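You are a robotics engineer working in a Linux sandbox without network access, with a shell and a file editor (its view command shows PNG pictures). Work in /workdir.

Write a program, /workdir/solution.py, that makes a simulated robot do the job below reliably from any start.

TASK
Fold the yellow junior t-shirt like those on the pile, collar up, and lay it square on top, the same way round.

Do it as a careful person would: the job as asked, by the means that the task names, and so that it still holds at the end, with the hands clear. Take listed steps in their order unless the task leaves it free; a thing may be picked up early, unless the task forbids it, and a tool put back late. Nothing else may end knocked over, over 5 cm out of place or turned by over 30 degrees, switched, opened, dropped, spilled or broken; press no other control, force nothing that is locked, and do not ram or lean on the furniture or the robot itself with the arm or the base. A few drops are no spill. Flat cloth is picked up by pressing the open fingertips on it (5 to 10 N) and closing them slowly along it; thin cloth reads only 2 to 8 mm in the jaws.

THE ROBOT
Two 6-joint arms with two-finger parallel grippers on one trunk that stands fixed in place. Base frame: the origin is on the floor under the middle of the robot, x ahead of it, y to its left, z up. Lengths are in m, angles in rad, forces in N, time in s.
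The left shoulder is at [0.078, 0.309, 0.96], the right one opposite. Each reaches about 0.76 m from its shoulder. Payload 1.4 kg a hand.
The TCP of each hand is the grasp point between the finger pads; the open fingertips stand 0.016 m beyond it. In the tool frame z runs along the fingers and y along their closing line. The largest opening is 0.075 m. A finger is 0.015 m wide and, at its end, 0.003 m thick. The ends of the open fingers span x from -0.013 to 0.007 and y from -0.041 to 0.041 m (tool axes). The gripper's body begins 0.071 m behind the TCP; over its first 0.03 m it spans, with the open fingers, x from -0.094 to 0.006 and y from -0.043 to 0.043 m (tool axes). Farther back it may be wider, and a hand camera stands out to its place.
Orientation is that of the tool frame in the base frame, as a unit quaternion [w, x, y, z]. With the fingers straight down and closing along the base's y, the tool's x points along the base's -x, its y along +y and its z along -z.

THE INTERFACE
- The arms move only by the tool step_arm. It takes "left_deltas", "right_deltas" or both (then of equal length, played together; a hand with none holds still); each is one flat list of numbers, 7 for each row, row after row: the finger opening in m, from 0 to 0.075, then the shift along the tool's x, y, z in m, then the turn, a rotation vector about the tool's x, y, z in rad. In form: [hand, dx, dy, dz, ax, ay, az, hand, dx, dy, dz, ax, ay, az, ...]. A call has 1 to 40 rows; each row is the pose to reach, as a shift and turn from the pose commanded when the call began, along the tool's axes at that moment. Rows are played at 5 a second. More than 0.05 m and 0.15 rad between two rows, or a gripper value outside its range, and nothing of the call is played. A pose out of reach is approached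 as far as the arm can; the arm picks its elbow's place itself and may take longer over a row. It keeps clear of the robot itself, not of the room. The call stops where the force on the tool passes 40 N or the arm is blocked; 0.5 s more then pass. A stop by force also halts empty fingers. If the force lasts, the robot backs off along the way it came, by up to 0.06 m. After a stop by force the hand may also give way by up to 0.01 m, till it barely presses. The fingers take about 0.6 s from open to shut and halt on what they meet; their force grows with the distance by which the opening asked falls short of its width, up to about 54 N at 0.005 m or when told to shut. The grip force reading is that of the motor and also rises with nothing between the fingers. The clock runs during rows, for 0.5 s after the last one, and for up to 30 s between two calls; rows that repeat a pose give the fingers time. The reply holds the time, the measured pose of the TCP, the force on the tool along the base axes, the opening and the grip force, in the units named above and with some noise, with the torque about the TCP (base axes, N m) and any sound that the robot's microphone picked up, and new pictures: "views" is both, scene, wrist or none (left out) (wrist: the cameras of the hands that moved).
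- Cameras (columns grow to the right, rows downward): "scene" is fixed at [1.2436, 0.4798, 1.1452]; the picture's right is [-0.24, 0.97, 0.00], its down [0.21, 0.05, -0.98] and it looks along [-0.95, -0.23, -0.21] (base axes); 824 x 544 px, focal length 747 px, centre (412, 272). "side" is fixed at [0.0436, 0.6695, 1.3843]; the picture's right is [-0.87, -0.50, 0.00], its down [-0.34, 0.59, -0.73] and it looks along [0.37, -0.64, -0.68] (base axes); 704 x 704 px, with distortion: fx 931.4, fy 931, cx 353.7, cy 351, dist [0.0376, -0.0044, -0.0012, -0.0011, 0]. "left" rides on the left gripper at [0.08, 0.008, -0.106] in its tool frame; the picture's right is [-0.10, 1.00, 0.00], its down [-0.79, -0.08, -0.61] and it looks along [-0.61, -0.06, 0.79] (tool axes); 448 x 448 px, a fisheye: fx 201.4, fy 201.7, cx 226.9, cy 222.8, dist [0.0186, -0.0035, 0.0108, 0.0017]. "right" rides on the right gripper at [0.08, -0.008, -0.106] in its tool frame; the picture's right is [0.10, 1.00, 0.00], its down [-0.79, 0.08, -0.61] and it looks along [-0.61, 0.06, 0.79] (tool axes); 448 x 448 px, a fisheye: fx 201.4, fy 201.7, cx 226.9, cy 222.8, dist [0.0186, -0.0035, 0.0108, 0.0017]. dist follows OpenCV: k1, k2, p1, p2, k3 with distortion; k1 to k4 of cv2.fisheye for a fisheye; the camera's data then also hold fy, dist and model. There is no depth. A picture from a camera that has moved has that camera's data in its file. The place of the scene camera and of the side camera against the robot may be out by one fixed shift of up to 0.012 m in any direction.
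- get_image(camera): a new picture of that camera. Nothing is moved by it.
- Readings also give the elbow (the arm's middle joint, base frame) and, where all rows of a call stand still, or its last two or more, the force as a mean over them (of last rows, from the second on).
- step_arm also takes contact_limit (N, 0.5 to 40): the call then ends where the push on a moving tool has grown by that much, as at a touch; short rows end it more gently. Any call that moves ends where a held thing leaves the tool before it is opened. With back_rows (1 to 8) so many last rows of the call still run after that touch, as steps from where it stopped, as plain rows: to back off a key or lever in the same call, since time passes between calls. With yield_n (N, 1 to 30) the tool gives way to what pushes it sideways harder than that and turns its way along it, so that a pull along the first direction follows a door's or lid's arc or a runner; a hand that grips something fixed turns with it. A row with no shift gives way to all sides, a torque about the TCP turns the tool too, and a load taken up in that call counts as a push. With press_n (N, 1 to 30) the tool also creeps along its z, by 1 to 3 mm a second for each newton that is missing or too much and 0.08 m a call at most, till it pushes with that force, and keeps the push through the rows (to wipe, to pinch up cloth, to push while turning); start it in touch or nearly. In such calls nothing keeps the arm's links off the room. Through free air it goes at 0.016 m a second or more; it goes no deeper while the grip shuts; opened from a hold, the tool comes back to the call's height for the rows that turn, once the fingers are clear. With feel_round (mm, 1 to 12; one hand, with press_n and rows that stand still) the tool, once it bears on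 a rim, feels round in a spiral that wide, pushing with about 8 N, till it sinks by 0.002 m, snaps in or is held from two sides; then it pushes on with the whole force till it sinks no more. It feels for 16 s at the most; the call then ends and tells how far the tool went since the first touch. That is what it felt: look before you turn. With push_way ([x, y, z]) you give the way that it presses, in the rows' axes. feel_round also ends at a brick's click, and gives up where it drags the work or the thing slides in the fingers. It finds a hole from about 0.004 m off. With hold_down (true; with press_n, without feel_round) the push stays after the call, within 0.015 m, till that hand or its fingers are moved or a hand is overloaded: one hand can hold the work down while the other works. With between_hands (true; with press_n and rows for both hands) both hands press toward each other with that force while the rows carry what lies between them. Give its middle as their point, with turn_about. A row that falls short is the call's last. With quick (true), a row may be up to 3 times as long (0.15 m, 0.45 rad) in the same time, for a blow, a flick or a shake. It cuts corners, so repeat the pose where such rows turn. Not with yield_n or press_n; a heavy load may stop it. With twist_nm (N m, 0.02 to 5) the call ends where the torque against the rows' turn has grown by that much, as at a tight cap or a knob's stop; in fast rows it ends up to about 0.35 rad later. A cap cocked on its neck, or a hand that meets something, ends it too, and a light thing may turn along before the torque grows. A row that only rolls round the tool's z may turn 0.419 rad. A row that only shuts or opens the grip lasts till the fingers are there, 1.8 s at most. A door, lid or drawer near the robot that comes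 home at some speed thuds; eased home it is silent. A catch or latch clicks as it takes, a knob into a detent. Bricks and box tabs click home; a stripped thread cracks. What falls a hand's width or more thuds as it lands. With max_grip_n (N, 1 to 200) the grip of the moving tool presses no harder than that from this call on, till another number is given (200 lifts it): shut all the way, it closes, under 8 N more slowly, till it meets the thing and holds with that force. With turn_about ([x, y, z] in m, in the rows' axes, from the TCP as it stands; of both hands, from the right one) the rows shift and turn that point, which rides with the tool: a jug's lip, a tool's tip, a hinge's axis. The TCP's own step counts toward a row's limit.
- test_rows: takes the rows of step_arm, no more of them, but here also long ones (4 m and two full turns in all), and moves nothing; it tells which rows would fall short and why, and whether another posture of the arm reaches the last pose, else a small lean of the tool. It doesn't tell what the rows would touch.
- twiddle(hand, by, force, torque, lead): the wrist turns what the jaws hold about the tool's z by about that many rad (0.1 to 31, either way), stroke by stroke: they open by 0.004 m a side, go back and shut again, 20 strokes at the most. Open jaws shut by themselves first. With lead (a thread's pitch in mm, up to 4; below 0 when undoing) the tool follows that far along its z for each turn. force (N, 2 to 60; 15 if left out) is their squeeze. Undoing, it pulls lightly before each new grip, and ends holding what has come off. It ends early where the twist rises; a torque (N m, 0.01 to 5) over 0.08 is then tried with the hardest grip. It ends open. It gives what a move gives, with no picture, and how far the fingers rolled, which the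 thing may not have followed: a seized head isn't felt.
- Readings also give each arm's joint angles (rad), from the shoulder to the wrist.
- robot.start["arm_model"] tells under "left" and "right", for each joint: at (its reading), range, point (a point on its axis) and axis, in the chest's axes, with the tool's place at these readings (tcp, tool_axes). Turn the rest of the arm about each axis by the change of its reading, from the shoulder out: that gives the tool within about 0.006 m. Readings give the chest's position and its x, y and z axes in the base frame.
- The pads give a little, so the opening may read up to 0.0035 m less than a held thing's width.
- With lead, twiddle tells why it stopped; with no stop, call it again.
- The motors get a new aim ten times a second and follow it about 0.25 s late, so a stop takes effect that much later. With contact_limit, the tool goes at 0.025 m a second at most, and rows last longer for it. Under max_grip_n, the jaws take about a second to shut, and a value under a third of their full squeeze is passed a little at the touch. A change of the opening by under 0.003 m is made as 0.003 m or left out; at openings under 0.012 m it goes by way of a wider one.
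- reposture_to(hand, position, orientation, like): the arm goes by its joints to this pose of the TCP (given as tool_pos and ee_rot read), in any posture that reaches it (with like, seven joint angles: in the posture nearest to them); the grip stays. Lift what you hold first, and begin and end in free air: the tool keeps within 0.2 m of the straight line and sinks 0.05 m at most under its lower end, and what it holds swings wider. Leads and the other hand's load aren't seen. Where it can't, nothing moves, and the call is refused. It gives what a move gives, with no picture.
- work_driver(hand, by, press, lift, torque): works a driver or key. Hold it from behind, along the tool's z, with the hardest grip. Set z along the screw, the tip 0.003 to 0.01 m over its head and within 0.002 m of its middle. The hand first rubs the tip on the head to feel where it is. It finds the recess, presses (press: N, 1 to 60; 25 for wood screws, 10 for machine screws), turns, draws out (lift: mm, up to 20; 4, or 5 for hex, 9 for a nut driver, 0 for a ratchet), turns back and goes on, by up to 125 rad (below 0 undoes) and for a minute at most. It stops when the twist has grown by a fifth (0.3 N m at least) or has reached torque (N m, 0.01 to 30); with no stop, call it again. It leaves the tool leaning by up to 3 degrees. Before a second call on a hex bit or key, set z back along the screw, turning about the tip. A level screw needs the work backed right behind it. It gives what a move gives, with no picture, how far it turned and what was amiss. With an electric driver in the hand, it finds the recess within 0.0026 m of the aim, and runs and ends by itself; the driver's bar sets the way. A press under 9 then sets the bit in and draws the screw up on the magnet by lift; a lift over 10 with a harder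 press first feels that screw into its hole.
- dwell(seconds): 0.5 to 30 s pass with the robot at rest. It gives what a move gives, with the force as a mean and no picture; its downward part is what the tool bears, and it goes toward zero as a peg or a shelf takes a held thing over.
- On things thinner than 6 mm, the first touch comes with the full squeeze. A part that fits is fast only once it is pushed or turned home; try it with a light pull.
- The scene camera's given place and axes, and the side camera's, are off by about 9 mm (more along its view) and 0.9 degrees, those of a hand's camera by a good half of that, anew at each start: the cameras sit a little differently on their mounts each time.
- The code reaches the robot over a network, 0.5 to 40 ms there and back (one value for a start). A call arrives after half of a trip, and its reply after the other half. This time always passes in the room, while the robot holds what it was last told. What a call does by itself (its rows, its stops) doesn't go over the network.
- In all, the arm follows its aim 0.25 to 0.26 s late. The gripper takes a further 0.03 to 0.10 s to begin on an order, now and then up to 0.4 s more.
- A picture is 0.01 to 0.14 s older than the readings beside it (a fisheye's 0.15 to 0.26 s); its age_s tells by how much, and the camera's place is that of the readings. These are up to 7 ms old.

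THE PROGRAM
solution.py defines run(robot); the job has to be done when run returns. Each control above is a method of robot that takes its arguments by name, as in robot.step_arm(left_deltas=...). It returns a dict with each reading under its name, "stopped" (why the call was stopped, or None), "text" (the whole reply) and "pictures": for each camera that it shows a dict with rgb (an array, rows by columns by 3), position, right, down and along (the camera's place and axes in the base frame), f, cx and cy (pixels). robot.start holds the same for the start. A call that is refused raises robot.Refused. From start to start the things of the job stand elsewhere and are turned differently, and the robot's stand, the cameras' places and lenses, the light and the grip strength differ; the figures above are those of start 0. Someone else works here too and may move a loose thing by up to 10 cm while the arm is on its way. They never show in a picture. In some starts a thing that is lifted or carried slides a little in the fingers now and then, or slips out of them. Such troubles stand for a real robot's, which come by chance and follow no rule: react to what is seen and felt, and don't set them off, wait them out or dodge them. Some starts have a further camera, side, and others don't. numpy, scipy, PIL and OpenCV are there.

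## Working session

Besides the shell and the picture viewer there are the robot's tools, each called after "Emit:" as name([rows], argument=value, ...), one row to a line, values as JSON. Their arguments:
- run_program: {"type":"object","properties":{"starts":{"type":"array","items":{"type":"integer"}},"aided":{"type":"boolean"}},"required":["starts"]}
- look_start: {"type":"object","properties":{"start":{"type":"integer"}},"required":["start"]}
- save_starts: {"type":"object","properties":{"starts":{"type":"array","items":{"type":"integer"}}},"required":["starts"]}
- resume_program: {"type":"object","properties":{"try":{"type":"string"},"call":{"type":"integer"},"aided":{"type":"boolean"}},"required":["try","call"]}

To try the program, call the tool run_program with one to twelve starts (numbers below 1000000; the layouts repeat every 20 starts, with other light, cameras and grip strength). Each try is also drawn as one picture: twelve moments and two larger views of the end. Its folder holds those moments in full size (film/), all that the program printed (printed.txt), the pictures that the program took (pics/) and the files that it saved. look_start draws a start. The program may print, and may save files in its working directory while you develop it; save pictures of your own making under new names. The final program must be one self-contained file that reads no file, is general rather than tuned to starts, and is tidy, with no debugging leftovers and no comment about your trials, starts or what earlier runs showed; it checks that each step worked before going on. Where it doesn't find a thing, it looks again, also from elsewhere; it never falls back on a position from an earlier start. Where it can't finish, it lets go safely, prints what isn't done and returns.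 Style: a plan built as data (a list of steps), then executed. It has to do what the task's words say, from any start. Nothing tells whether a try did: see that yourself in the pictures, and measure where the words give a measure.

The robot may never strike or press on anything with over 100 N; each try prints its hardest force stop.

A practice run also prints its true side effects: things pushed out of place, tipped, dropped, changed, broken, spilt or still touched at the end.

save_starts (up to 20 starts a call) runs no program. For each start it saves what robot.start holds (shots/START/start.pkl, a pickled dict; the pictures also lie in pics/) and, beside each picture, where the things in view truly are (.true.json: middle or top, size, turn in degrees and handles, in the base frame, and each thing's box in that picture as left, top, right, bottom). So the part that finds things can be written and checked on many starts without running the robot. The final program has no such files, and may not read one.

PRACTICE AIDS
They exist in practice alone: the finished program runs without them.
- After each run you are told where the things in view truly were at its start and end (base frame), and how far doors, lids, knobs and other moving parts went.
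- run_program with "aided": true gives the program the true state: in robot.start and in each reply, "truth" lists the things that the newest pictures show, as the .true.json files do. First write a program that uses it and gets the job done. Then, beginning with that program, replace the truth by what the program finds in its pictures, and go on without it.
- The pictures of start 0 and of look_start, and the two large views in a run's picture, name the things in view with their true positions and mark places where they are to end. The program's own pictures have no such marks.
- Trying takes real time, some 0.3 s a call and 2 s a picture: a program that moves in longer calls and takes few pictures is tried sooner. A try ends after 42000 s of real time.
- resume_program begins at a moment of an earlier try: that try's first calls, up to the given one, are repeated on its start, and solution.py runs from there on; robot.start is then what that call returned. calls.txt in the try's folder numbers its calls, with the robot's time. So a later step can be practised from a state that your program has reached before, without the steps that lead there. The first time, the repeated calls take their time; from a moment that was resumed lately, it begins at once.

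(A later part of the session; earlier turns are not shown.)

```bash
cd /workdir; cat src/a_head.py src/b_arm.py
```

```text
"""Fold the loose t-shirt like those on the pile and lay it square on top."""
import re
from collections import namedtuple

import cv2
import numpy as np
from numpy import radians as rad
from scipy import ndimage
from scipy.optimize import least_squares, minimize
from scipy.spatial import ConvexHull
from scipy.spatial.transform import Rotation

HANDS = ("left", "right")
TABLE = 0.738  # height of the table top
TRAVEL = 0.90  # fingertips at this height clear all that lies on the table
PILE_TOP = 0.802
HALF = np.array([0.1145, 0.0945])  # half the pile's length and width
PRINT_LEVEL = 0.793  # height of the print on the pile
# The middles of the print's flag and green from the middle of a folded shirt: toward the collar, to the left.
FLAG, GREEN = np.array([0.003, -0.007, 0.0]), np.array([-0.056, 0.0015, 0.0])
UP = np.array([0.0, 0.0, 1.0])

Pose = namedtuple("Pose", "tip frame")
Place = namedtuple("Place", "middle heading")  # on the table; a shirt's heading points to its collar


class Setback(Exception):
    """A step did not work and has to be done again."""


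class Crumpled(Setback):
    """The shirt has to be opened out anew."""


def unit(angle):
    return np.stack([np.cos(angle), np.sin(angle), np.zeros_like(angle, float)], -1)


def at(point, z):
    return np.array([point[0], point[1], z])


def bearing(vector):
    return np.arctan2(vector[..., 1], vector[..., 0])


def wrap(angle):
    return (angle + np.pi) % (2 * np.pi) - np.pi


def length(vector):
    return np.linalg.norm(vector, axis=-1)


def combinations(*values):
    """Every combination of the values, as one flat array for each."""
    return [grid.ravel() for grid in np.meshgrid(*values, indexing="ij")]


def select(record, index):
    return type(record)(*(field[index] for field in record))


def turn(axis, angle):
    """Rotation matrices about the base axis 0, 1 or 2."""
    angle = np.asarray(angle, float)
    i, j = (axis + 1) % 3, (axis + 2) % 3
    matrix = np.zeros(angle.shape + (3, 3))
    matrix[..., axis, axis] = 1
    matrix[..., i, i] = matrix[..., j, j] = np.cos(angle)
    matrix[..., j, i] = np.sin(angle)
    matrix[..., i, j] = -np.sin(angle)
    return matrix


def spin(vector):
    """Rotation matrices from rotation vectors."""
    vector = np.asarray(vector, float)
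    return Rotation.from_rotvec(vector.reshape(-1, 3)).as_matrix().reshape(vector.shape + (3,))


def rotvec(first, second):
    """The turn from one frame to another, in the axes of the first."""
    return Rotation.from_matrix(np.swapaxes(first, -1, -2) @ second).as_rotvec()


def downward(yaw, tilt=0.0, toward=None):
    """Fingers down, the camera looking along yaw; then the tips swung by tilt toward a heading."""
    toward = yaw if toward is None else toward
    return turn(2, toward) @ turn(1, -tilt) @ turn(2, yaw - toward) @ np.diag([-1.0, 1.0, -1.0])


def abreast(middle, ahead, width, lean=0.0, tilt=0.0):
    """Both hands side by side, cameras outward, the tips leaning together and tilted ahead."""
    swing = spin(-tilt * unit(ahead + np.pi / 2))
    return {hand: Pose(middle + side * width / 2 * unit(ahead + np.pi / 2),
                       swing @ downward(ahead - side * np.pi / 2, lean))
            for hand, side in zip(HANDS, (1, -1))}
# ---------------------------------------------------------------- the arms

class Arm:
    """Kinematics of one arm. Joints: heading, shoulder, elbow, wrist pitch, wrist yaw, roll."""

    UPPER, FORE, BEND, WRIST, SHOULDER = 0.264, 0.2522, 0.24, 0.0739, 0.02
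    TIP = np.array([-0.003, 0.0, 0.016])  # fingertip from the TCP, tool axes
    HAND = np.array([0.0437, 0.0, 0.1665]) + TIP  # fingertip from the wrist
    LOW = np.array([-2.5, -1.5, 0.0, -1.536, -1.536, -2.059])
    HIGH = np.array([2.5, 2.059, 3.054, 1.536, 1.536, 2.059])
    STIFFNESS = np.array([46.0, 70.0, 65.0, 20.0, 10.0, 4.0])
    # How far friction keeps each joint behind its aim, at least and for the weight it bears; how far it sags.
    FRICTION, FRICTION_BY_WEIGHT, SAG = np.array([[4.8, 2, 9, 8.5, 8, 8], [0, 9.5, 0, 0, 0, 0], [0, 2, 2, 1, 0, 0]]) / 1000
    # Outermost points of the hand from the fingertip: camera, rail ends, motor.
    CORNERS = np.array([[0.086, 0, -0.138], [-0.037, 0.065, -0.116], [-0.037, -0.065, -0.116],
                        [-0.087, 0, -0.116]])
    # The arm as balls: link, centre in the link's axes, radius.
    BALLS = np.array([
        (0, 0, 0, .12, .04), (0, 0, 0, .2, .046), (0, 0, 0, .273, .062),
        (1, -.035, 0, .06, .062), (1, -.032, 0, .121, .04), (1, 0, 0, .186, .036),
        (2, 0, 0, .013, .048), (2, 0, 0, .083, .036), (2, -.069, 0, .076, .034),
        (3, -.047, 0, -.14, .034), (3, -.05, .03, -.095, .028), (3, -.05, -.03, -.095, .028),
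        (3, -.085, 0, -.095, .02), (3, .085, 0, -.13, .018), (3, -.02, 0, -.05, .022),
        (3, 0, 0, -.01, .01)])
    # Errors found by calibration: joint zeros, sag under weight, camera turn, camera shift, base shift.
    USUAL = np.r_[np.zeros(6), rad([0, 0.25, -1.3, 0.6, 0.5, 0]), np.zeros(9)]
    SPREAD = np.r_[[0.04] * 6, rad([0.01, 0.1, 0.4, 0.3, 0.5, 0.3]), [0.007] * 3, [0.004] * 3, [0.01] * 3]

    def __init__(self, hand):
        self.nominal_base = np.array([0.06, 0.3 if hand == "left" else -0.3, 0.96])
        self.errors = self.USUAL.copy()
        self.parked = self.solve(self.base * [1, 1.4, 1] + [0.3, 0, 0], downward(0))[0]

    @property
    def base(self):
        return self.nominal_base + self.errors[18:]

    def links(self, q):
        """Origin and frame of upper arm, forearm, wrist and hand (the last at the fingertip)."""
        heading = turn(2, q[..., 0])
        upper = heading @ turn(1, q[..., 1])
        fore = upper @ turn(1, q[..., 2] - self.BEND)
        wrist = upper @ turn(1, q[..., 2] + q[..., 3])
        tool = wrist @ turn(0, -q[..., 4]) @ turn(2, q[..., 5])
        shoulder = self.base + self.SHOULDER * heading[..., 0]
        elbow = shoulder + self.UPPER * upper[..., 2]
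        hinge = elbow + self.FORE * fore[..., 2]
        tip = hinge + self.WRIST * wrist[..., 2] + tool @ self.HAND
        return [Pose(shoulder, upper), Pose(elbow, fore), Pose(hinge, wrist), Pose(tip, tool)]

    def pose(self, q):
        return self.links(q)[3]

    def solve(self, tip, frame):
        """Joints for a pose, and the arm's length that is left to spare."""
        wrist = tip - frame @ self.HAND - self.base
        heading = np.arctan2(wrist[..., 1], wrist[..., 0])
        local = turn(2, -heading) @ frame
        pitch = np.arctan2(local[..., 0, 2], local[..., 2, 2]) % (2 * np.pi)
        local = turn(1, -pitch) @ local
        yaw = np.arcsin(np.clip(local[..., 1, 2], -1, 1))
        roll = np.arctan2(-local[..., 0, 1], local[..., 0, 0])
        out = np.hypot(wrist[..., 0], wrist[..., 1]) - self.SHOULDER - self.WRIST * np.sin(pitch)
        up = wrist[..., 2] - self.WRIST * np.cos(pitch)
        span = np.hypot(out, up)
        bend = np.arccos(np.clip((span ** 2 - self.UPPER ** 2 - self.FORE ** 2)
                                 / (2 * self.UPPER * self.FORE), -1, 1))
        shoulder = np.arctan2(out, up) - np.arctan2(self.FORE * np.sin(bend),
                                                    self.UPPER + self.FORE * np.cos(bend))
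        elbow = bend + self.BEND
        q = np.stack([heading, shoulder, elbow, pitch - shoulder - elbow, yaw, roll], -1)
        return q, self.UPPER + self.FORE - span

    def freedom(self, q, spare, tip, frame):
        """How far a posture is from joint limits, full stretch and the robot's own beam."""
        read = q - self.errors[:6]
        limits = np.minimum(read - self.LOW, self.HIGH - read).min(-1)
        points = tip[..., None, :] + np.vstack([self.CORNERS, np.zeros(3)]) @ np.swapaxes(frame, -1, -2)
        beam = np.maximum(points[..., 0] - 0.185, abs(points[..., 1]) - 0.53).min(-1)
        return np.minimum(limits, 8 * np.minimum(spare, beam))

    def postures(self, tip, frame):
        """Joints, frames and freedom for poses, the roll being given up where it runs out."""
        roll = self.solve(tip, frame)[0][..., 5] - self.errors[5]
        frame = frame @ turn(2, np.clip(roll, -1.93, 1.93) - roll)
        q, spare = self.solve(tip, frame)
        return q, frame, self.freedom(q, spare, np.broadcast_to(tip, q.shape[:-1] + (3,)), frame)

    def balls(self, q):
        """The balls' centres where the robot itself takes them to be."""
        links = self.links(q - self.errors[:6])
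        return np.stack([links[int(b[0])].tip + links[int(b[0])].frame @ b[1:4] for b in self.BALLS], -2) - self.errors[18:]

    def axes(self, q):
        """A point on each joint's axis, and its direction."""
        upper, fore, wrist, hand = self.links(q)
        centre = wrist.tip + self.WRIST * wrist.frame[..., 2]
        across = upper.frame[..., 1]
        return (np.stack([self.base + 0 * centre, upper.tip, fore.tip, wrist.tip, centre, centre], -2),
                np.stack([UP + 0 * centre, across, across, across, -wrist.frame[..., 0],
                          hand.frame[..., 2]], -2))

    def torques(self, q, point, force):
        points, directions = self.axes(q)
        return (np.cross(point[..., None, :] - points, force) * directions).sum(-1)

    def weight(self, q):
        """The torque of the arm's weight in each joint, as a share of its usual size."""
        points = self.axes(q)[0]
        hand = points[..., 4, :] + self.pose(q).frame @ [0.005, 0, 0.05]
        masses = [(points[..., 1:3, :].mean(-2), 1.4, 2), (points[..., 2:4, :].mean(-2), 1.0, 3),
                  (points[..., 4, :], 0.8, 4), (hand, 0.7, 6)]
        total = sum(self.torques(q, centre, -9.8 * mass * UP) * (np.arange(6) < borne_by)
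                    for centre, mass, borne_by in masses)
        return total / [1, 8, 5, 1, 0.5, 0.5]

    def misreading(self, q):
        """True joint angles less those that the motors read."""
        return self.errors[:6] + self.errors[6:12] * self.weight(q)

    def as_read(self, q):
        return q - self.misreading(q - self.misreading(q))

    def pressing(self, q, force):
        """The aim under which the soft arm stays at q and pushes with that force."""
        return q + self.torques(q, self.pose(q).tip, force[..., None, :]) / self.STIFFNESS

    def trailing(self, path):
        """By how much the joints stay short of their aim along a path, from its second posture on."""
        senses = np.tanh(np.diff(path, axis=0) / (0.3 * length(np.diff(self.pose(path).tip, axis=0))[:, None] + 1e-6))
        return np.vstack([np.zeros(6), (self.FRICTION + self.FRICTION_BY_WEIGHT * self.weight(path[1:])) * senses - self.SAG])


def gap(left, right):
    """Clearance between two arms given as balls."""
    radii = Arm.BALLS[:, 4]
    distance = np.linalg.norm(left[..., :, None, :] - right[..., None, :, :], axis=-1)
    return (distance - radii[:, None] - radii).min((-1, -2))


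class Motion:
    """Moves the arms. Poses are true ones; what the motors are told is corrected for their errors."""

    LEANS = rad(np.array([(out, side) for out in np.arange(-40, 105, 4) for side in np.arange(-32, 33, 8)]))
    GAP = 0.028
    log = staticmethod(lambda *a: None)  # DEV

    def __init__(self, robot):
        self.robot = robot
        self.reply = robot.start
        self.arms = {hand: Arm(hand) for hand in HANDS}
        self.aim = {hand: self.reading(hand) for hand in HANDS}
        self.jaws = {hand: min(0.075, self.opening(hand)) for hand in HANDS}

    def reading(self, hand):
        w, x, y, z = self.reply[hand + "_ee_rot"]
        frame = Rotation.from_quat([x, y, z, w]).as_matrix()
        arm = self.arms[hand]
        return arm.solve(self.reply[hand + "_tool_pos"] + frame @ Arm.TIP + arm.errors[18:], frame)[0]

    def opening(self, hand):
        return self.reply[hand + "_opening"]

    def aimed(self, hand):
        return self.aim[hand] + self.arms[hand].misreading(self.aim[hand])

    def reached(self, hand):
        q = self.reading(hand)
        return q + self.arms[hand].misreading(q)

    def pose(self, hand):
        return self.arms[hand].pose(self.aimed(hand))

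    def lag(self, hand):
        return self.arms[hand].pose(self.reached(hand)).tip - self.pose(hand).tip

    def height(self, hand):
        return self.arms[hand].pose(self.reached(hand)).tip[2]

    def play(self, rows, jaws=None, views="none", tries=3, **options):
        """Send rows of joint angles; jaws is one opening, or one for each row."""
        count = len(next(iter(rows.values())))
        deltas, ends = {}, {}
        for hand, q in rows.items():
            arm = self.arms[hand]
            aims = arm.as_read(np.asarray(q)[:40])
            openings = np.broadcast_to(self.jaws[hand] if jaws is None else jaws, count)[:40]
            start, poses = arm.pose(self.aim[hand]), arm.pose(aims)
            shift = (poses.tip - start.tip - (poses.frame - start.frame) @ Arm.TIP) @ start.frame
            deltas[hand + "_deltas"] = np.column_stack([openings, shift, rotvec(start.frame, poses.frame)]).ravel().tolist()
            ends[hand] = aims[-1], float(openings[-1])
        self.reply = self.robot.step_arm(views=views if count <= 40 else "none", **deltas, **options)
        stopped, short = self.reply["stopped"], re.search(r"out of reach.*?row (\d+)", self.reply["text"])
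        for hand, (aim, opening) in ends.items():
            self.aim[hand], self.jaws[hand] = aim, opening
            if stopped or short:
                self.aim_anew(hand, settle=not stopped)
        if stopped or (short and not tries):
            raise Setback(f"a move ended early ({stopped or 'out of reach'})")
        if short or count > 40:
            first, lead = (min(int(short[1]), count - 1), 3) if short else (40, 1)
            rest = {hand: [*np.linspace(self.aimed(hand), q[first], lead + 1)[1:], *q[first + 1:]] for hand, q in rows.items()}
            if np.ndim(jaws):
                jaws = [jaws[first]] * lead + list(jaws[first + 1:])
            self.play(rest, jaws, views, tries - bool(short), **options)

    def aim_anew(self, hand, settle):
        """Take up the aim from where the hand is; after a pose out of reach the robot has to be told so."""
        self.aim[hand] = self.reading(hand)
        if settle:
            try:
                position, orientation, like = (np.asarray(self.reply[f"{hand}_{name}"]).tolist()
                                               for name in ("tool_pos", "ee_rot", "joint angles"))
                self.reply = self.robot.reposture_to(hand=hand, position=position, orientation=orientation, like=like)
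            except self.robot.Refused:
                pass

    def follow(self, paths, speed, hold=0, **options):
        """Play closely spaced joint paths at a steady pace."""
        pace = 1e-6
        for hand, q in paths.items():
            tip, frame = self.arms[hand].pose(q)
            shifts = np.linalg.norm(np.diff(tip - frame @ Arm.TIP, axis=0), axis=1)
            turns = np.linalg.norm(rotvec(frame[:-1], frame[1:]), axis=1)
            pace = np.maximum(pace, np.maximum(shifts / (speed / 5), turns / 0.13))
        clock = np.r_[0, np.cumsum(pace)]
        count = int(np.ceil(clock[-1]))
        times = np.arange(1, count + hold + 1) / count * clock[-1]
        self.play({hand: np.column_stack([np.interp(times, clock, joint) for joint in q.T])
                   for hand, q in paths.items()}, **options)

    def options(self, hand, pose, level, before=None):
        """Postures that lean away from a pose, with the cost of each."""
        arm = self.arms[hand]
        heading = bearing(pose.tip - arm.base)
        leans = self.LEANS @ [unit(heading - np.pi / 2), unit(heading)]
        q, frame, freedom = arm.postures(pose.tip, spin(leans) @ pose.frame)
        lowest = pose.tip[2] + (frame[:, 2] @ Arm.CORNERS.T).min(-1)
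        fault = 40 * np.maximum(0, 0.1 - freedom) + 150 * np.maximum(0, TABLE + 0.025 - lowest)
        cost = self.LEANS ** 2 @ [1, 1.5] + level * frame[:, 2, 1] ** 2 + fault
        if before is not None:
            cost = cost + 0.3 * ((q - before) ** 2).sum(-1)
        return q, cost

    def pick(self, options):
        """The cheapest of the hands' postures that keep the arms apart, and their cost."""
        best = []
        for hand in HANDS:
            q, cost = options.get(hand, (self.aimed(hand)[None], np.zeros(1)))
            order = np.argsort(cost)[:60]
            best.append((q[order], cost[order]))
        for count in (1, 12, 60):
            left, right = (self.arms[hand].balls(q[:count]) for hand, (q, _) in zip(HANDS, best))
            tight = np.maximum(0, self.GAP - gap(left[:, None], right[None]))
            if not tight.all():
                break
        total = best[0][1][:count, None] + best[1][1][None, :count] + 150 * tight
        picks = np.unravel_index(total.argmin(), total.shape)
        return {hand: q[i] for hand, (q, _), i in zip(HANDS, best, picks) if hand in options}, total.min()

    def choose(self, poses, level=0.0, before=None):
        """Joints as near to the poses as reach and room allow, and their cost."""
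        return self.pick({hand: self.options(hand, pose, level, before and before[hand])
                          for hand, pose in poses.items()})

    def carry(self, waypoints, speed=0.15, exact=False, **options):
        """Move the fingertips along straight lines through waypoints, each a pose for each hand."""
        last = {hand: self.pose(hand) for hand in waypoints[0]}
        chosen = [{hand: self.aimed(hand) for hand in last}]
        for goal in waypoints:
            shifts = {hand: goal[hand].tip - last[hand].tip for hand in last}
            turns = {hand: rotvec(last[hand].frame, goal[hand].frame) for hand in last}
            count = int(max(length(shifts[hand]) / 0.03 + length(turns[hand]) / 0.25 for hand in last)) + 1
            for share in np.arange(1, count + 1) / count:
                poses = {hand: Pose(tip + share * shifts[hand], frame @ spin(share * turns[hand]))
                         for hand, (tip, frame) in last.items()}
                chosen.append(self.choose(poses, before=chosen[-1])[0])
            last = goal
        paths = {hand: np.array([q[hand] for q in chosen]) for hand in last}
        self.follow({hand: q + exact * self.arms[hand].trailing(q) for hand, q in paths.items()}, speed, **options)

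    def sweep(self, hand, poses, forces, speed):
        """Move one fingertip exactly along straight lines, making up for friction and for the forces it exerts."""
        def densely(first, rest):
            rows = np.vstack([first, rest])
            return np.vstack([first, *(np.linspace(a, b, 9)[1:] for a, b in zip(rows, rows[1:]))])

        arm, start = self.arms[hand], self.reached(hand)
        tips = densely(arm.pose(start).tip, poses.tip)
        q = arm.solve(tips, arm.pose(densely(start, arm.solve(*poses)[0])).frame)[0]
        aims = arm.pressing(q, densely(np.zeros(3), forces)) + arm.trailing(q)
        self.follow({hand: np.vstack([self.aimed(hand), aims[1:]])}, speed)

    def push(self, hand, poses, forces):
        """From above, feel for the table, then go through these poses on it, just clear of it."""
        tip, frame = select(poses, [0])
        for heights, speed in (([0.05, 0.018], 0.1), ([-0.009], 0.03)):
            self.sweep(hand, Pose(tip + np.outer(heights, UP), frame[[0] * len(heights)]), np.zeros((len(heights), 3)), speed)
        level = self.height(hand) - tip[0, 2]
        self.log('    level %.4f' % level)  # DEV
        self.sweep(hand, Pose(poses.tip + (0.0055 + (level if -0.006 < level < 0.012 else 0)) * UP, poses.frame), forces, 0.06)
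        self.log('    end %.4f' % (self.height(hand) - poses.tip[-1, 2] - level))  # DEV
        self.rise([hand])

    def shift(self, shifts, speed=0.15, **options):
        """Move hands by a vector each, without turning them."""
        poses = {hand: self.pose(hand) for hand in shifts}
        self.carry([{hand: Pose(tip + shifts[hand], frame) for hand, (tip, frame) in poses.items()}],
                   speed, **options)

    def glide(self, joints, **options):
        """Go through free air by the joints, on a route that keeps the arms apart and off the work."""
        start = {hand: self.aimed(hand) for hand in HANDS}
        goal = {**start, **joints}
        parked = {hand: arm.parked for hand, arm in self.arms.items()}
        detours = [[], [{**start, "left": goal["left"]}], [{**start, "right": goal["right"]}],
                   [{**start, "left": parked["left"]}, {**goal, "left": parked["left"]}],
                   [{**start, "right": parked["right"]}, {**goal, "right": parked["right"]}], [parked]]
        routes = []
        for detour in detours:
            stops = [start, *detour, goal]
            paths = {hand: np.vstack([np.linspace(a[hand], b[hand], 30) for a, b in zip(stops, stops[1:])])
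                     for hand in HANDS}
            routes.append((self.hazard(paths), len(routes), paths))
            if routes[-1][0] < 0.002:
                break
        paths = min(routes)[2]
        self.follow({hand: q for hand, q in paths.items() if hand in joints or np.ptp(q, axis=0).any()},
                    0.22, **options)

    def hazard(self, paths):
        """By how much a route comes too near the other arm, the robot's beam or the work."""
        def worse(values, enough):
            return max(0, min(enough, values[0], values[-1]) - values.min())

        total = worse(gap(*(self.arms[hand].balls(paths[hand]) for hand in HANDS)), self.GAP)
        for hand, q in paths.items():
            tip, frame = self.arms[hand].pose(q)
            total += worse(tip[:, 2], TRAVEL - 0.03) + worse(self.arms[hand].freedom(q, 1, tip, frame), 0.05)
        return total

    def hover(self, spots, park=False):
        """Go to above these poses; the other hand may be sent out of the way."""
        options = {hand: (arm.parked[None], np.zeros(1)) for hand, arm in self.arms.items() if park}
        for hand, (tip, frame) in spots.items():
            options[hand] = self.options(hand, Pose(at(tip, max(TRAVEL - 0.01, tip[2] + 0.05)), frame), 0)
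        self.glide(self.pick(options)[0])

    def rise(self, hands):
        self.shift({hand: max(0.02, TRAVEL - self.pose(hand).tip[2]) * UP for hand in hands}, 0.12)

    def touch(self, spots):
        """Lower the fingertips till they meet what lies at these poses; gives how they trailed in the air."""
        self.carry([{hand: Pose(tip + 0.03 * UP, frame) for hand, (tip, frame) in spots.items()}], 0.12, hold=1)
        lags = {hand: self.lag(hand) for hand in spots}
        free = dict(spots)
        for height in np.arange(0.002, -0.035, -0.008):
            self.follow({hand: np.array([self.aimed(hand), self.arms[hand].solve(tip - lags[hand] + height * UP, frame)[0]])
                         for hand, (tip, frame) in free.items()}, 0.06)
            free = {hand: spot for hand, spot in free.items() if (self.lag(hand) - lags[hand])[2] < 0.004}
            if not free:
                return lags
        raise Setback("the fingertips met nothing")

    def levelled(self, spots):
        """Poses near these in which both fingertips of each hand are on one level, and their cost."""
        options, twists = {}, rad([0, -20, 20, -40, 40])
        for hand, (tip, frame) in spots.items():
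            q, costs = zip(*(self.options(hand, Pose(tip, turn(2, twist) @ frame), 12) for twist in twists))
            options[hand] = np.concatenate(q), (costs + 1.5 * twists[:, None] ** 2).ravel()
        joints, cost = self.pick(options)
        return {hand: self.arms[hand].pose(q) for hand, q in joints.items()}, cost

    def pinch(self, spots, jaws, force=8.0):
        """Press the open fingertips on the cloth at these poses and close them along it."""
        self.jaws.update(dict.fromkeys(spots, jaws))
        self.hover(spots)
        lags = self.touch(spots)
        rows = {}
        for hand, (tip, frame) in spots.items():
            arm = self.arms[hand]
            tip = at(tip, min(self.height(hand), tip[2] + 0.008)) - lags[hand] * [1, 1, 0.5]
            aim = arm.pressing(arm.solve(tip, frame)[0], -force * UP)
            rows[hand] = [(self.aimed(hand) + aim) / 2] + [aim - [0, 0.0005 * row, 0, 0, 0, 0] for row in range(7)]
        self.play(rows, [jaws] * 2 + [0] * 6, max_grip_n=40)

    def tension(self):
        """By how much the cloth between the hands holds them back."""
        across = self.pose("left").tip - self.pose("right").tip
        return (self.lag("right") - self.lag("left")) @ across / length(across)

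    def let_go(self, hands, jaws=0.03):
        """Open the fingers, draw them back out of the cloth and rise."""
        self.play({hand: [self.aimed(hand)] * 3 for hand in hands}, jaws)
        self.shift({hand: -0.05 * self.pose(hand).frame[:, 2] for hand in hands}, 0.1)
        self.rise(hands)
```

```bash
cd /workdir; cat src/f_site.py src/g_job.py src/h_plan.py
```

```text
# ---------------------------------------------------------------- where the shirt is laid

# A way of laying down what hangs from both hands, which stand abreast. The path gives distance ahead,
# height (each for both hands, or for the left and the right) and forward tilt of the fingers, from a
# place on that level; the last two give the area covered.
Laying = namedtuple("Laying", "width lean level path extent half_width")

BY_SLEEVES = Laying(0.42, 10, TABLE, [(-0.04, 0.44, 0), (-0.08, 0.34, 0), (0.19, 0.07, 0), (0.23, 0.035, 0)], (0, 0.3), 0.2)
BY_HEM = Laying(0.31, 10, TABLE, [(0.25, 0.47, 0), (0.4, 0.44, 0), (0.38, 0.38, 0), (0.03, 0.05, 0), (0, 0.02, 0)],
                (0, 0.4), 0.22)
IN_HALF = Laying(0.28, 10, TABLE, [(0.12, 0.3, 0), (0.17, 0.26, 0), (0.14, 0.21, 0), (-0.075, 0.04, 20), (-0.11, 0.02, 22)],
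                 (-0.155, 0.14), 0.22)
BY_SIDE = Laying(0.155, 22, TABLE, [(-0.09, 0.05, 0), (-0.02, 0.2, 0), (0.02, 0.36, 0)], (0, 0), 0)
ON_PILE = Laying(0.16, 20, PILE_TOP, [(-0.04, 0.34, 45), ((-0.015, 0.025), 0.265, 50), ((0.07, 0.09), (0.205, 0.215), 50),
                                      ((0.122, 0.135), (0.16, 0.175), 50), (0.085, (0.135, 0.15), 50), (-0.03, 0.07, 55),
                                      (-0.07, 0.035, 55)], (0, 0), 0)


def waypoints(laying, place):
    path = []
    for aheads, heights, tilt in laying.path:
        poses = abreast(at(place.middle, laying.level), place.heading, laying.width, rad(laying.lean), rad(tilt))
        path.append({hand: Pose(tip + ahead * unit(place.heading) + height * UP, frame) for (hand, (tip, frame)), ahead, height
                     in zip(poses.items(), np.broadcast_to(aheads, 2), np.broadcast_to(heights, 2))})
    return path


def crosswise(place):
    """The same place, facing the shirt's right side."""
    return Place(place.middle, place.heading - np.pi / 2)


def side_grip(place):
    """The hands on the left fold line of the shirt folded in half."""
    return abreast(at(place.middle + 0.098 * unit(place.heading + np.pi / 2), TABLE), place.heading - np.pi / 2,
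                   0.15, rad(24))


def strain(motion, path, grip=None):
    """How hard it is for the arms to go along a path and to pinch with given poses."""
    costs = np.array([motion.choose(poses)[1] for poses in path])
    total = 0.04 * costs.sum() + np.maximum(0, costs - 3.2).sum() + costs[-1]
    return total + (2 * motion.choose(grip, level=12)[1] if grip else 0)


def places(xs, ys, headings):
    x, y, heading = combinations(xs, ys, rad(headings))
    return Place(np.column_stack([x, y, 0 * x]), heading)


def overlap(laying, sites, pile):
    """How far the area covered at each site reaches into the pile's room."""
    local = (pile_points(pile) - sites.middle[:, None]) @ turn(2, sites.heading)
    inside = np.minimum(np.minimum(local[..., 0] - laying.extent[0], laying.extent[1] - local[..., 0]),
                        laying.half_width - abs(local[..., 1]))
    return np.maximum(0, inside.max(1) + 0.02)


def clear_of(pile, laying, site):
    """The site, moved ahead as far as the pile's true place calls for."""
    sites = Place(site.middle + np.outer(np.arange(0, 0.061, 0.01), unit(site.heading)), np.full(7, site.heading))
    return select(sites, overlap(laying, sites, pile).argmin())


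def cheapest(costs, further):
    """The index whose cost, with its further cost, is the least."""
    best = np.inf, None
    for i in np.argsort(costs):
        if costs[i] < best[0]:
            best = min(best, (costs[i] + further(i), i))
    return best[1]


def spreading_site(motion, table, piles, laying, borne, grip):
    """Where the shirt's near end is best laid: it needs the table from so far ahead, and is taken up so far ahead."""
    sites = places(np.arange(0.28, 0.56, 0.03), np.arange(-0.2, 0.33, 0.04), np.arange(-15, 61, 15))
    costs = 30 * np.maximum(0, -table.depth(rectangle(sites, borne, grip + 0.15, 0.19)).min(1))
    costs += sum(40 * overlap(laying, sites, pile) for pile in piles)
    costs += 3 * abs(sites.middle[:, 0] + grip - 0.36) + 4 * (sites.middle[:, 1] - 0.08) ** 2 + 0.6 * sites.heading ** 2

    def effort(i):
        site = select(sites, i)
        path = waypoints(laying, site)
        return strain(motion, [path[1], path[-1]],
                      abreast(at(site.middle + grip * unit(site.heading), TABLE), site.heading, 0.28, rad(10)))

    return select(sites, cheapest(costs, effort))


def folding_sites(motion, table, pusher):
    """Places for the shirt folded in half and for the pile beside it, where both arms work best."""
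    halves = places(np.arange(0.44, 0.59, 0.035), np.arange(-0.1, 0.19, 0.04), [35, 45, 55])
    overhang = np.maximum(0, -table.depth(rectangle(halves, -0.1, 0.2, 0.14)).min(1))
    half_costs = 30 * overhang
    for i in np.nonzero(overhang < 0.04)[0]:
        site = select(halves, i)
        half_costs[i] += strain(motion, [waypoints(IN_HALF, site)[k] for k in (1, -1)], side_grip(site))
    half_costs[overhang >= 0.04] = np.inf
    piles = places(np.arange(0.37, 0.59, 0.03), np.arange(-0.36, 0.37, 0.04), [50, 60, 70, 80])
    pile_costs = np.where(table.depth(piles.middle) > 0.1, pusher.remaining(piles) + (piles.middle[:, 1] > 0), np.inf)
    pairs = np.array([half_costs + 40 * overlap(IN_HALF, halves, pile) for pile in map(Place._make, zip(*piles))])
    pile_costs += pairs.min(1)
    best = np.inf, None
    for i in np.argsort(pile_costs):
        if pile_costs[i] < best[0]:
            path = waypoints(ON_PILE, crosswise(select(piles, i)))
            best = min(best, (pile_costs[i] + strain(motion, [path[k] for k in (0, 3, -1)]), i))
    return select(halves, pairs[best[1]].argmin()), select(piles, best[1]), best[0]
# ---------------------------------------------------------------- the job

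# Where the right hand looks round at first (the left mirrors it): fingertip, yaw, tilt, way of the tilt.
SURVEY = [((0.42, -0.14, 0.97), 0, 0, 0), ((0.50, -0.26, 0.98), 95, 15, 0), ((0.56, -0.24, 1.08), 15, 50, 15),
          ((0.60, -0.20, 0.95), -60, 35, 10), ((0.33, -0.20, 0.93), 50, 20, 100), ((0.42, -0.36, 0.97), -105, 0, 0),
          ((0.42, -0.42, 0.99), -15, 20, -105)]


# How cloth is pinched (lean of the fingers, their opening) and drawn taut (step in width, pull on the hands).
Hold = namedtuple("Hold", "lean jaws stride tension")
SLEEVES, HEM, SIDES = Hold(36, 0.05, 0.05, 0.028), Hold(10, 0.035, 0.03, 0.02), Hold(10, 0.032, 0.02, 0.018)
ANY_CLOTH, FOUR_LAYERS = 0.0009, 0.005  # the least that the shut jaws read


def other(hand):
    return HANDS[hand == "left"]


class Job:
    log = hook = staticmethod(lambda *a: None)  # DEV

    def __init__(self, robot):
        self.motion = Motion(robot)
        self.arms = self.motion.arms
        self.lenses = {hand: Lens(robot.start["pictures"][hand], self.arms[hand].pose(self.motion.reading(hand)))
                       for hand in HANDS}
        self.calibration = Calibration(self.arms)
        self.table = self.shirt = None  # outlines
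        self.middle, self.heading = None, 0.0  # where the loose shirt lies
        self.pile = self.home = None  # where the pile is, and where it belongs
        self.half_site = self.pile_site = None  # where the shirt is folded in half, and the pile waits for it
        self.way_back = None  # plans the pushes that take the pile home
        self.top_print = None  # once the shirt is on the pile: the pile's place as seen from the shirt's
        self.failures = 0  # how often the present step has failed

    # ---- looking

    def photograph(self, joints, hands=None):
        """Go to these joints and take a picture with each of the hands."""
        self.motion.jaws.update(dict.fromkeys(joints, Lens.JAWS))
        self.motion.glide(joints, hold=2, views="wrist")
        readings = {hand: self.motion.reading(hand) for hand in HANDS}
        views = [View(hand, self.lenses[hand], self.motion.reply["pictures"][hand]["rgb"], readings, self.arms)
                 for hand in hands or joints]
        self.calibration.place(views)
        for view in views:
            self.calibration.add(view)
        return views

    def look(self, points, spots):
        """Look at points from above a spot for each hand; a hand with none keeps out of the way."""
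        options = {hand: self.lenses[hand].vantages(arm, points, spots[hand]) if hand in spots
                   else (arm.parked[None], np.zeros(1)) for hand, arm in self.arms.items()}
        return self.photograph(self.motion.pick(options)[0], spots)

    def nearer_hand(self, point):
        return min(HANDS, key=lambda hand: length(point - self.arms[hand].base))

    def tie(self, sights, z):
        for part in (1, 2):
            self.calibration.tie([sight.view for sight in sights], [sight[part] for sight in sights], z)
        self.calibration.fit()

    def look_everywhere(self):
        views = []
        for tip, yaw, tilt, toward in SURVEY:
            poses = {hand: Pose(np.array(tip) * [1, side, 1] + 0.03 * self.failures * UP,
                                downward(rad(side * yaw + 10 * self.failures), rad(tilt), rad(side * toward)))
                     for hand, side in zip(HANDS, (-1, 1))}
            views += self.photograph(self.motion.choose(poses)[0])
        self.calibration.fit()
        return views

    def survey(self):
        """Look all round: find the arms' errors, the pile, the table and the loose shirt."""
        views = self.look_everywhere()
        sights = agreeing(prints(views, PRINT_LEVEL, (0.4, 0), 1.0), PRINT_LEVEL)
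        if not sights:
            raise Setback("the pile is not in sight")
        self.tie(sights, PRINT_LEVEL)
        self.pile = place_of(sights, PRINT_LEVEL)
        self.table = find_table(views, self.pile.middle)
        self.middle = Shape(views, Plot(self.pile.middle, 0.7, 0.004), self.table, self.pile).middle
        self.find_pile(both=True)
        self.choose_sites()

    def choose_sites(self):
        self.way_back = Pusher(self.arms, self.table, self.pile, Pusher.LADEN)
        self.half_site, self.pile_site, _ = folding_sites(self.motion, self.table, self.way_back)

    def look_round(self, reach):
        """Look at the loose shirt from four sides."""
        points = at(self.middle, TABLE) + np.vstack([reach * unit(np.arange(8) * np.pi / 4), np.zeros(3)])
        self.calibration.forget_shirts()
        views = []
        for way in rad([45, 135]):
            views += self.look(points, {"left": self.middle + 0.14 * unit(way), "right": self.middle - 0.14 * unit(way)})
        self.calibration.fit()
        return views

    def find_shirt(self, reach, z=None):
        """Find the loose shirt's outline; if its print shows on the level z, give the place that it tells."""
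        views = self.look_round(reach)
        sights = agreeing(prints(views, z, self.middle, 0.18), z) if z else []
        sights = [sight for sight in sights if length(at(sight.view.ground(sight.flag, z), 0) - self.pile.middle) > 0.12]
        if sights:
            self.tie(sights, z)
        try:
            self.shirt = Shape(views, Plot(self.middle, 0.4, 0.002), self.table, self.pile)
        except Setback:
            self.middle = Shape(self.look_everywhere(), Plot(self.middle, 0.8, 0.004), self.table, self.pile).middle
            raise
        self.middle = self.shirt.middle
        return self.shirt.squared(place_of(sights, z)) if sights else None

    # ---- the shirt

    def take(self, spots, jaws, least=ANY_CLOTH):
        """Pinch the cloth at a spot for each hand."""
        spots, cost = self.motion.levelled(spots)
        self.log('   take cost %.2f' % cost)
        if cost > 6:
            raise Setback("the hands cannot reach the shirt")
        self.motion.pinch(spots, jaws)
        self.log('   took', [self.motion.opening(hand) for hand in HANDS])
        if min(self.motion.opening(hand) for hand in spots) < least:
            raise Setback("a hand got too little cloth")

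    def carry(self, path, **options):
        """Move the cloth that the hands hold."""
        try:
            self.motion.carry(path, **options)
        except Setback as setback:
            raise Crumpled(setback) from setback
        if min(self.motion.opening(hand) for hand in path[0]) < ANY_CLOTH:
            raise Crumpled("the cloth slipped out of a hand")

    def hang_and_lay(self, left, right, hold, laying, site):
        """Pinch the cloth at two spots, lift it, draw it taut by feel, and lay it down."""
        width = length(left - right)
        spots = abreast(at((left + right) / 2, TABLE), bearing(left - right) - np.pi / 2, width, rad(hold.lean))
        self.take(spots, hold.jaws)
        path = [{hand: Pose(tip + height * UP, frame) for hand, (tip, frame) in spots.items()} for height in (0.02, 0.14)]
        while width < 0.56:
            self.carry(path + waypoints(laying._replace(width=width), site)[:1])
            excess = self.motion.tension() - hold.tension
            self.log('   width %.3f tension %.3f' % (width, excess + hold.tension))
            if excess > -0.008:
                width -= np.clip(excess / 0.6, -0.02, 0.04)
                break
            path, width = [], width + hold.stride
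        self.hook('hang')
        self.carry(waypoints(laying._replace(width=width), site))
        self.motion.let_go(HANDS)
        self.laid(laying, site)

    def laid(self, laying, site):
        self.middle, self.heading = site.middle + np.mean(laying.extent) * unit(site.heading), site.heading

    def open_site(self):
        return spreading_site(self.motion, self.table, [self.pile], BY_SLEEVES, -0.02, 0.02)

    def open_out(self):
        """Hang the shirt up by its sleeves, and lay it down with the hem toward the robot."""
        seen = self.find_shirt(0.12 if self.shirt is None else 0.2, TABLE + 0.008 if self.shirt else None)
        self.hook('heap')
        inset, cuff = 0.011 + 0.006 * self.failures, self.shirt.cuff()
        if seen and self.shirt.area > 0.05:
            spots = [self.shirt.outermost(seen.heading + way) - 2 * inset * unit(seen.heading + way) for way in (1.4, -1.4)]
        else:
            corner, along, inward = cuff or (self.shirt.farthest(self.middle), 0, 0)
            far = self.shirt.farthest(corner)
            way = (corner - far) / length(corner - far)
            spots = corner + (0.03 * along + 0.017 * inward if cuff else -inset * way), far + inset * way
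        self.hang_and_lay(*sorted(spots, key=lambda spot: -spot[1]), SLEEVES, BY_SLEEVES, self.open_site())

    def spread(self):
        """Hang the shirt up by its hem, and lay it out flat with the collar away from the robot."""
        site = spreading_site(self.motion, self.table, [self.pile, self.pile_site], BY_HEM, 0.08, 0.19)
        self.find_shirt(0.18)
        self.hook('hem')
        left, right = self.shirt.end(self.heading)
        across = (left - right) / length(left - right)
        inward, inset = np.cross(across, UP), 0.02 + 0.006 * self.failures
        self.hang_and_lay(left + inset * (inward - across), right + inset * (inward + across), HEM, BY_HEM, site)

    def find_print(self, reach, z):
        seen = self.find_shirt(reach, z)
        self.hook('print')
        if not seen:
            raise Crumpled("the print does not show")
        return seen

    def fold_in_half(self):
        """Lift the shirt by the line across its middle, and lay it down with the collar half on top."""
        middle, heading = seen = self.find_print(0.2, TABLE + 0.005)
        line = crosswise(Place(middle - 0.124 * unit(heading), heading))
        edges = np.array(self.shirt.span(line, 0.02))
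        self.log('   flat', seen, edges, self.shirt.covers(seen, -0.26, 0.055, 0.135), self.shirt.area)
        if self.shirt.covers(seen, -0.26, 0.055, 0.135) < 0.98 - 0.02 * self.failures or np.ptp(edges) > 0.37:
            raise Crumpled("the shirt does not lie flat")
        self.hang_and_lay(*(line.middle + edge * unit(line.heading) for edge in edges + [0.022, -0.022]),
                          SIDES, IN_HALF, clear_of(self.pile, IN_HALF, self.half_site))

    def fold_onto_pile(self):
        """Lift the shirt by one fold line, so that this side falls behind, and lay it on the pile over the other."""
        self.find_pile(both=True)
        seen = self.find_print(0.17, TABLE + 0.015)
        back, front = self.shirt.span(seen, 0.08)
        self.log('   half', seen, back, front, self.shirt.span(seen, 0.2), self.shirt.covers(seen, back + 0.012, 0.05, 0.135))
        if not 0.195 < np.ptp(self.shirt.span(seen, 0.2)) < 0.26 or self.shirt.covers(seen, back + 0.012, 0.05, 0.135) < 0.96:
            raise Crumpled("the shirt is not folded in half")
        behind = 0.095 - 0.005 * self.failures
        held = Place(seen.middle + (back + behind) * unit(seen.heading), seen.heading)
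        goal = Place(self.pile.middle + (behind - (front - back) / 2 + 0.015) * unit(self.pile.heading), self.pile.heading)
        path = waypoints(ON_PILE, crosswise(goal))
        self.take(side_grip(held), 0.074, FOUR_LAYERS - 0.0004 * self.failures)
        self.carry(waypoints(BY_SIDE, crosswise(held)) + path[:1])
        self.hook('hang')
        self.carry(path[1:], speed=0.11, exact=True)
        self.motion.let_go(HANDS, 0.025)
        self.middle, self.top_print = self.pile.middle, (np.zeros(3), 0.0)

    def inspect(self):
        """Look how the folded shirt lies on the pile."""
        z = PILE_TOP + 0.025
        sights = agreeing(prints(self.look_round(0.15), z, self.middle, 0.1), z)
        self.hook('laid')
        if not sights:
            raise Setback("the print does not show")
        seen = place_of(sights, z)
        self.top_print = (self.pile.middle - seen.middle) @ turn(2, seen.heading), wrap(self.pile.heading - seen.heading)
        self.log('   top print', self.top_print)

    def free_hands(self):
        """Lay down what the hands still hold, let go and rise."""
        shut = [hand for hand in HANDS if self.motion.jaws[hand] == 0]
        holding = [hand for hand in shut if self.motion.opening(hand) >= ANY_CLOTH]
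        if any(self.motion.height(hand) > TABLE + 0.11 for hand in holding):
            site, width = self.open_site(), length(self.motion.pose("left").tip - self.motion.pose("right").tip)
            self.motion.rise(HANDS)
            self.motion.carry(waypoints(BY_SLEEVES._replace(width=width), site))
            self.laid(BY_SLEEVES, site)
        if shut:
            self.motion.let_go(shut)
        self.motion.rise(HANDS)

    # ---- the pile

    def find_pile(self, both=False):
        """Look where the pile has got to, from further sides if need be."""
        z = PRINT_LEVEL if self.top_print is None else PILE_TOP + 0.02
        middle, hand = self.pile.middle, self.nearer_hand(self.pile.middle)
        points = rectangle(self.pile, -0.09, 0.04, 0.07) + z * UP
        self.calibration.forget_shirts()
        for aside in ([0, 0, 0], [0.1, -0.08, 0], [-0.1, -0.08, 0], [0, 0.12, 0]):
            views = self.look(points, {hand: middle + aside})
            if both:
                views += self.look(points, {other(hand): middle + aside})
            sights = agreeing(prints(views, z, middle, 0.16), z)
            if sights:
                if len(sights) > 1 and self.top_print is None:
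                    self.tie(sights, z)
                seen = place_of(sights, z)
                offset, swing = self.top_print or (np.zeros(3), 0)
                self.pile = Place(seen.middle + turn(2, seen.heading) @ offset, seen.heading + swing)
                return
        raise Setback("the pile is not in sight")

    def push_pile(self, pusher):
        """Push the pile, stroke by stroke, till no stroke takes it nearer to its goal."""
        if self.failures:
            self.find_pile()
        for _ in range(18):
            best = pusher.next_stroke(self.pile)
            if not best:
                break
            hand, stroke, (poses, forces) = best
            self.motion.jaws[hand] = 0.002
            self.motion.hover({hand: select(poses, 0)}, park=True)
            pusher.failed.append(contact(self.pile, stroke)[0])
            self.motion.push(hand, poses, forces)
            pusher.failed.pop()
            self.pile = pushed(self.pile, stroke)
            self.log('   stroke', hand, stroke, self.pile)
            self.find_pile()
            self.hook('pushed')
        away, askew = misplacement(self.pile, pusher.goal)
        if away > 0.045 or askew > rad(25):
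            raise Setback("the pile is not where it should be")

    def fetch_pile(self):
        """Slide the pile to where both hands can lay the shirt on it."""
        if self.home is None:
            before = self.pile
            self.find_pile()
            self.home = self.pile
            if misplacement(before, self.home)[0] > 0.015:
                self.choose_sites()
        self.find_shirt(0.2)
        self.push_pile(Pusher(self.arms, self.table, self.pile_site, Pusher.BARE, Outline(flat(self.shirt.rim[::25]))))

    def return_pile(self):
        if self.home:
            self.push_pile(self.way_back)
# ---------------------------------------------------------------- the plan

Step = namedtuple("Step", "name action tries")
PLAN = [
    Step("find the pile and the loose shirt", Job.survey, 3),
    Step("open the shirt out", Job.open_out, 4),
    Step("spread the shirt flat", Job.spread, 4),
    Step("slide the pile to where both hands reach it", Job.fetch_pile, 3),
    Step("fold the shirt in half", Job.fold_in_half, 4),
    Step("fold its sides under and lay it on the pile", Job.fold_onto_pile, 4),
    Step("check the folded shirt", Job.inspect, 2),
    Step("slide the pile back to its place", Job.return_pile, 3),
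]
ANEW, TIDY_UP = 1, len(PLAN) - 1  # the steps to go on with when the shirt is crumpled, and when a step is given up


def run(robot):
    job = Job(robot)
    execute(job)  # DEV


def execute(job, number=0):  # DEV
    robot = job.motion.robot  # DEV
    failures, undone = dict.fromkeys(PLAN, 0), []
    number = 0
    while number < len(PLAN):
        step = PLAN[number]
        job.failures = failures[step]
        job.log('>>', step.action.__name__)
        try:
            step.action(job)
            number += 1
        except (Setback, robot.Refused) as setback:
            print(f"Could not {step.name}: {setback}")
            job.log('>> SETBACK', repr(setback))
            job.hook('setback')
            failures[step] += 1
            if failures[step] == step.tries:
                undone += PLAN[number:max(TIDY_UP, number + 1)]
                number = max(TIDY_UP, number + 1)
            elif isinstance(setback, Crumpled):
                number = ANEW
            try:
                job.free_hands()
            except (Setback, robot.Refused) as trouble:
                print(f"Could not lay the shirt down: {trouble}")
    print("Not done: " + "; ".join(step.name for step in undone) if undone else "The shirt lies folded on the pile.")
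```

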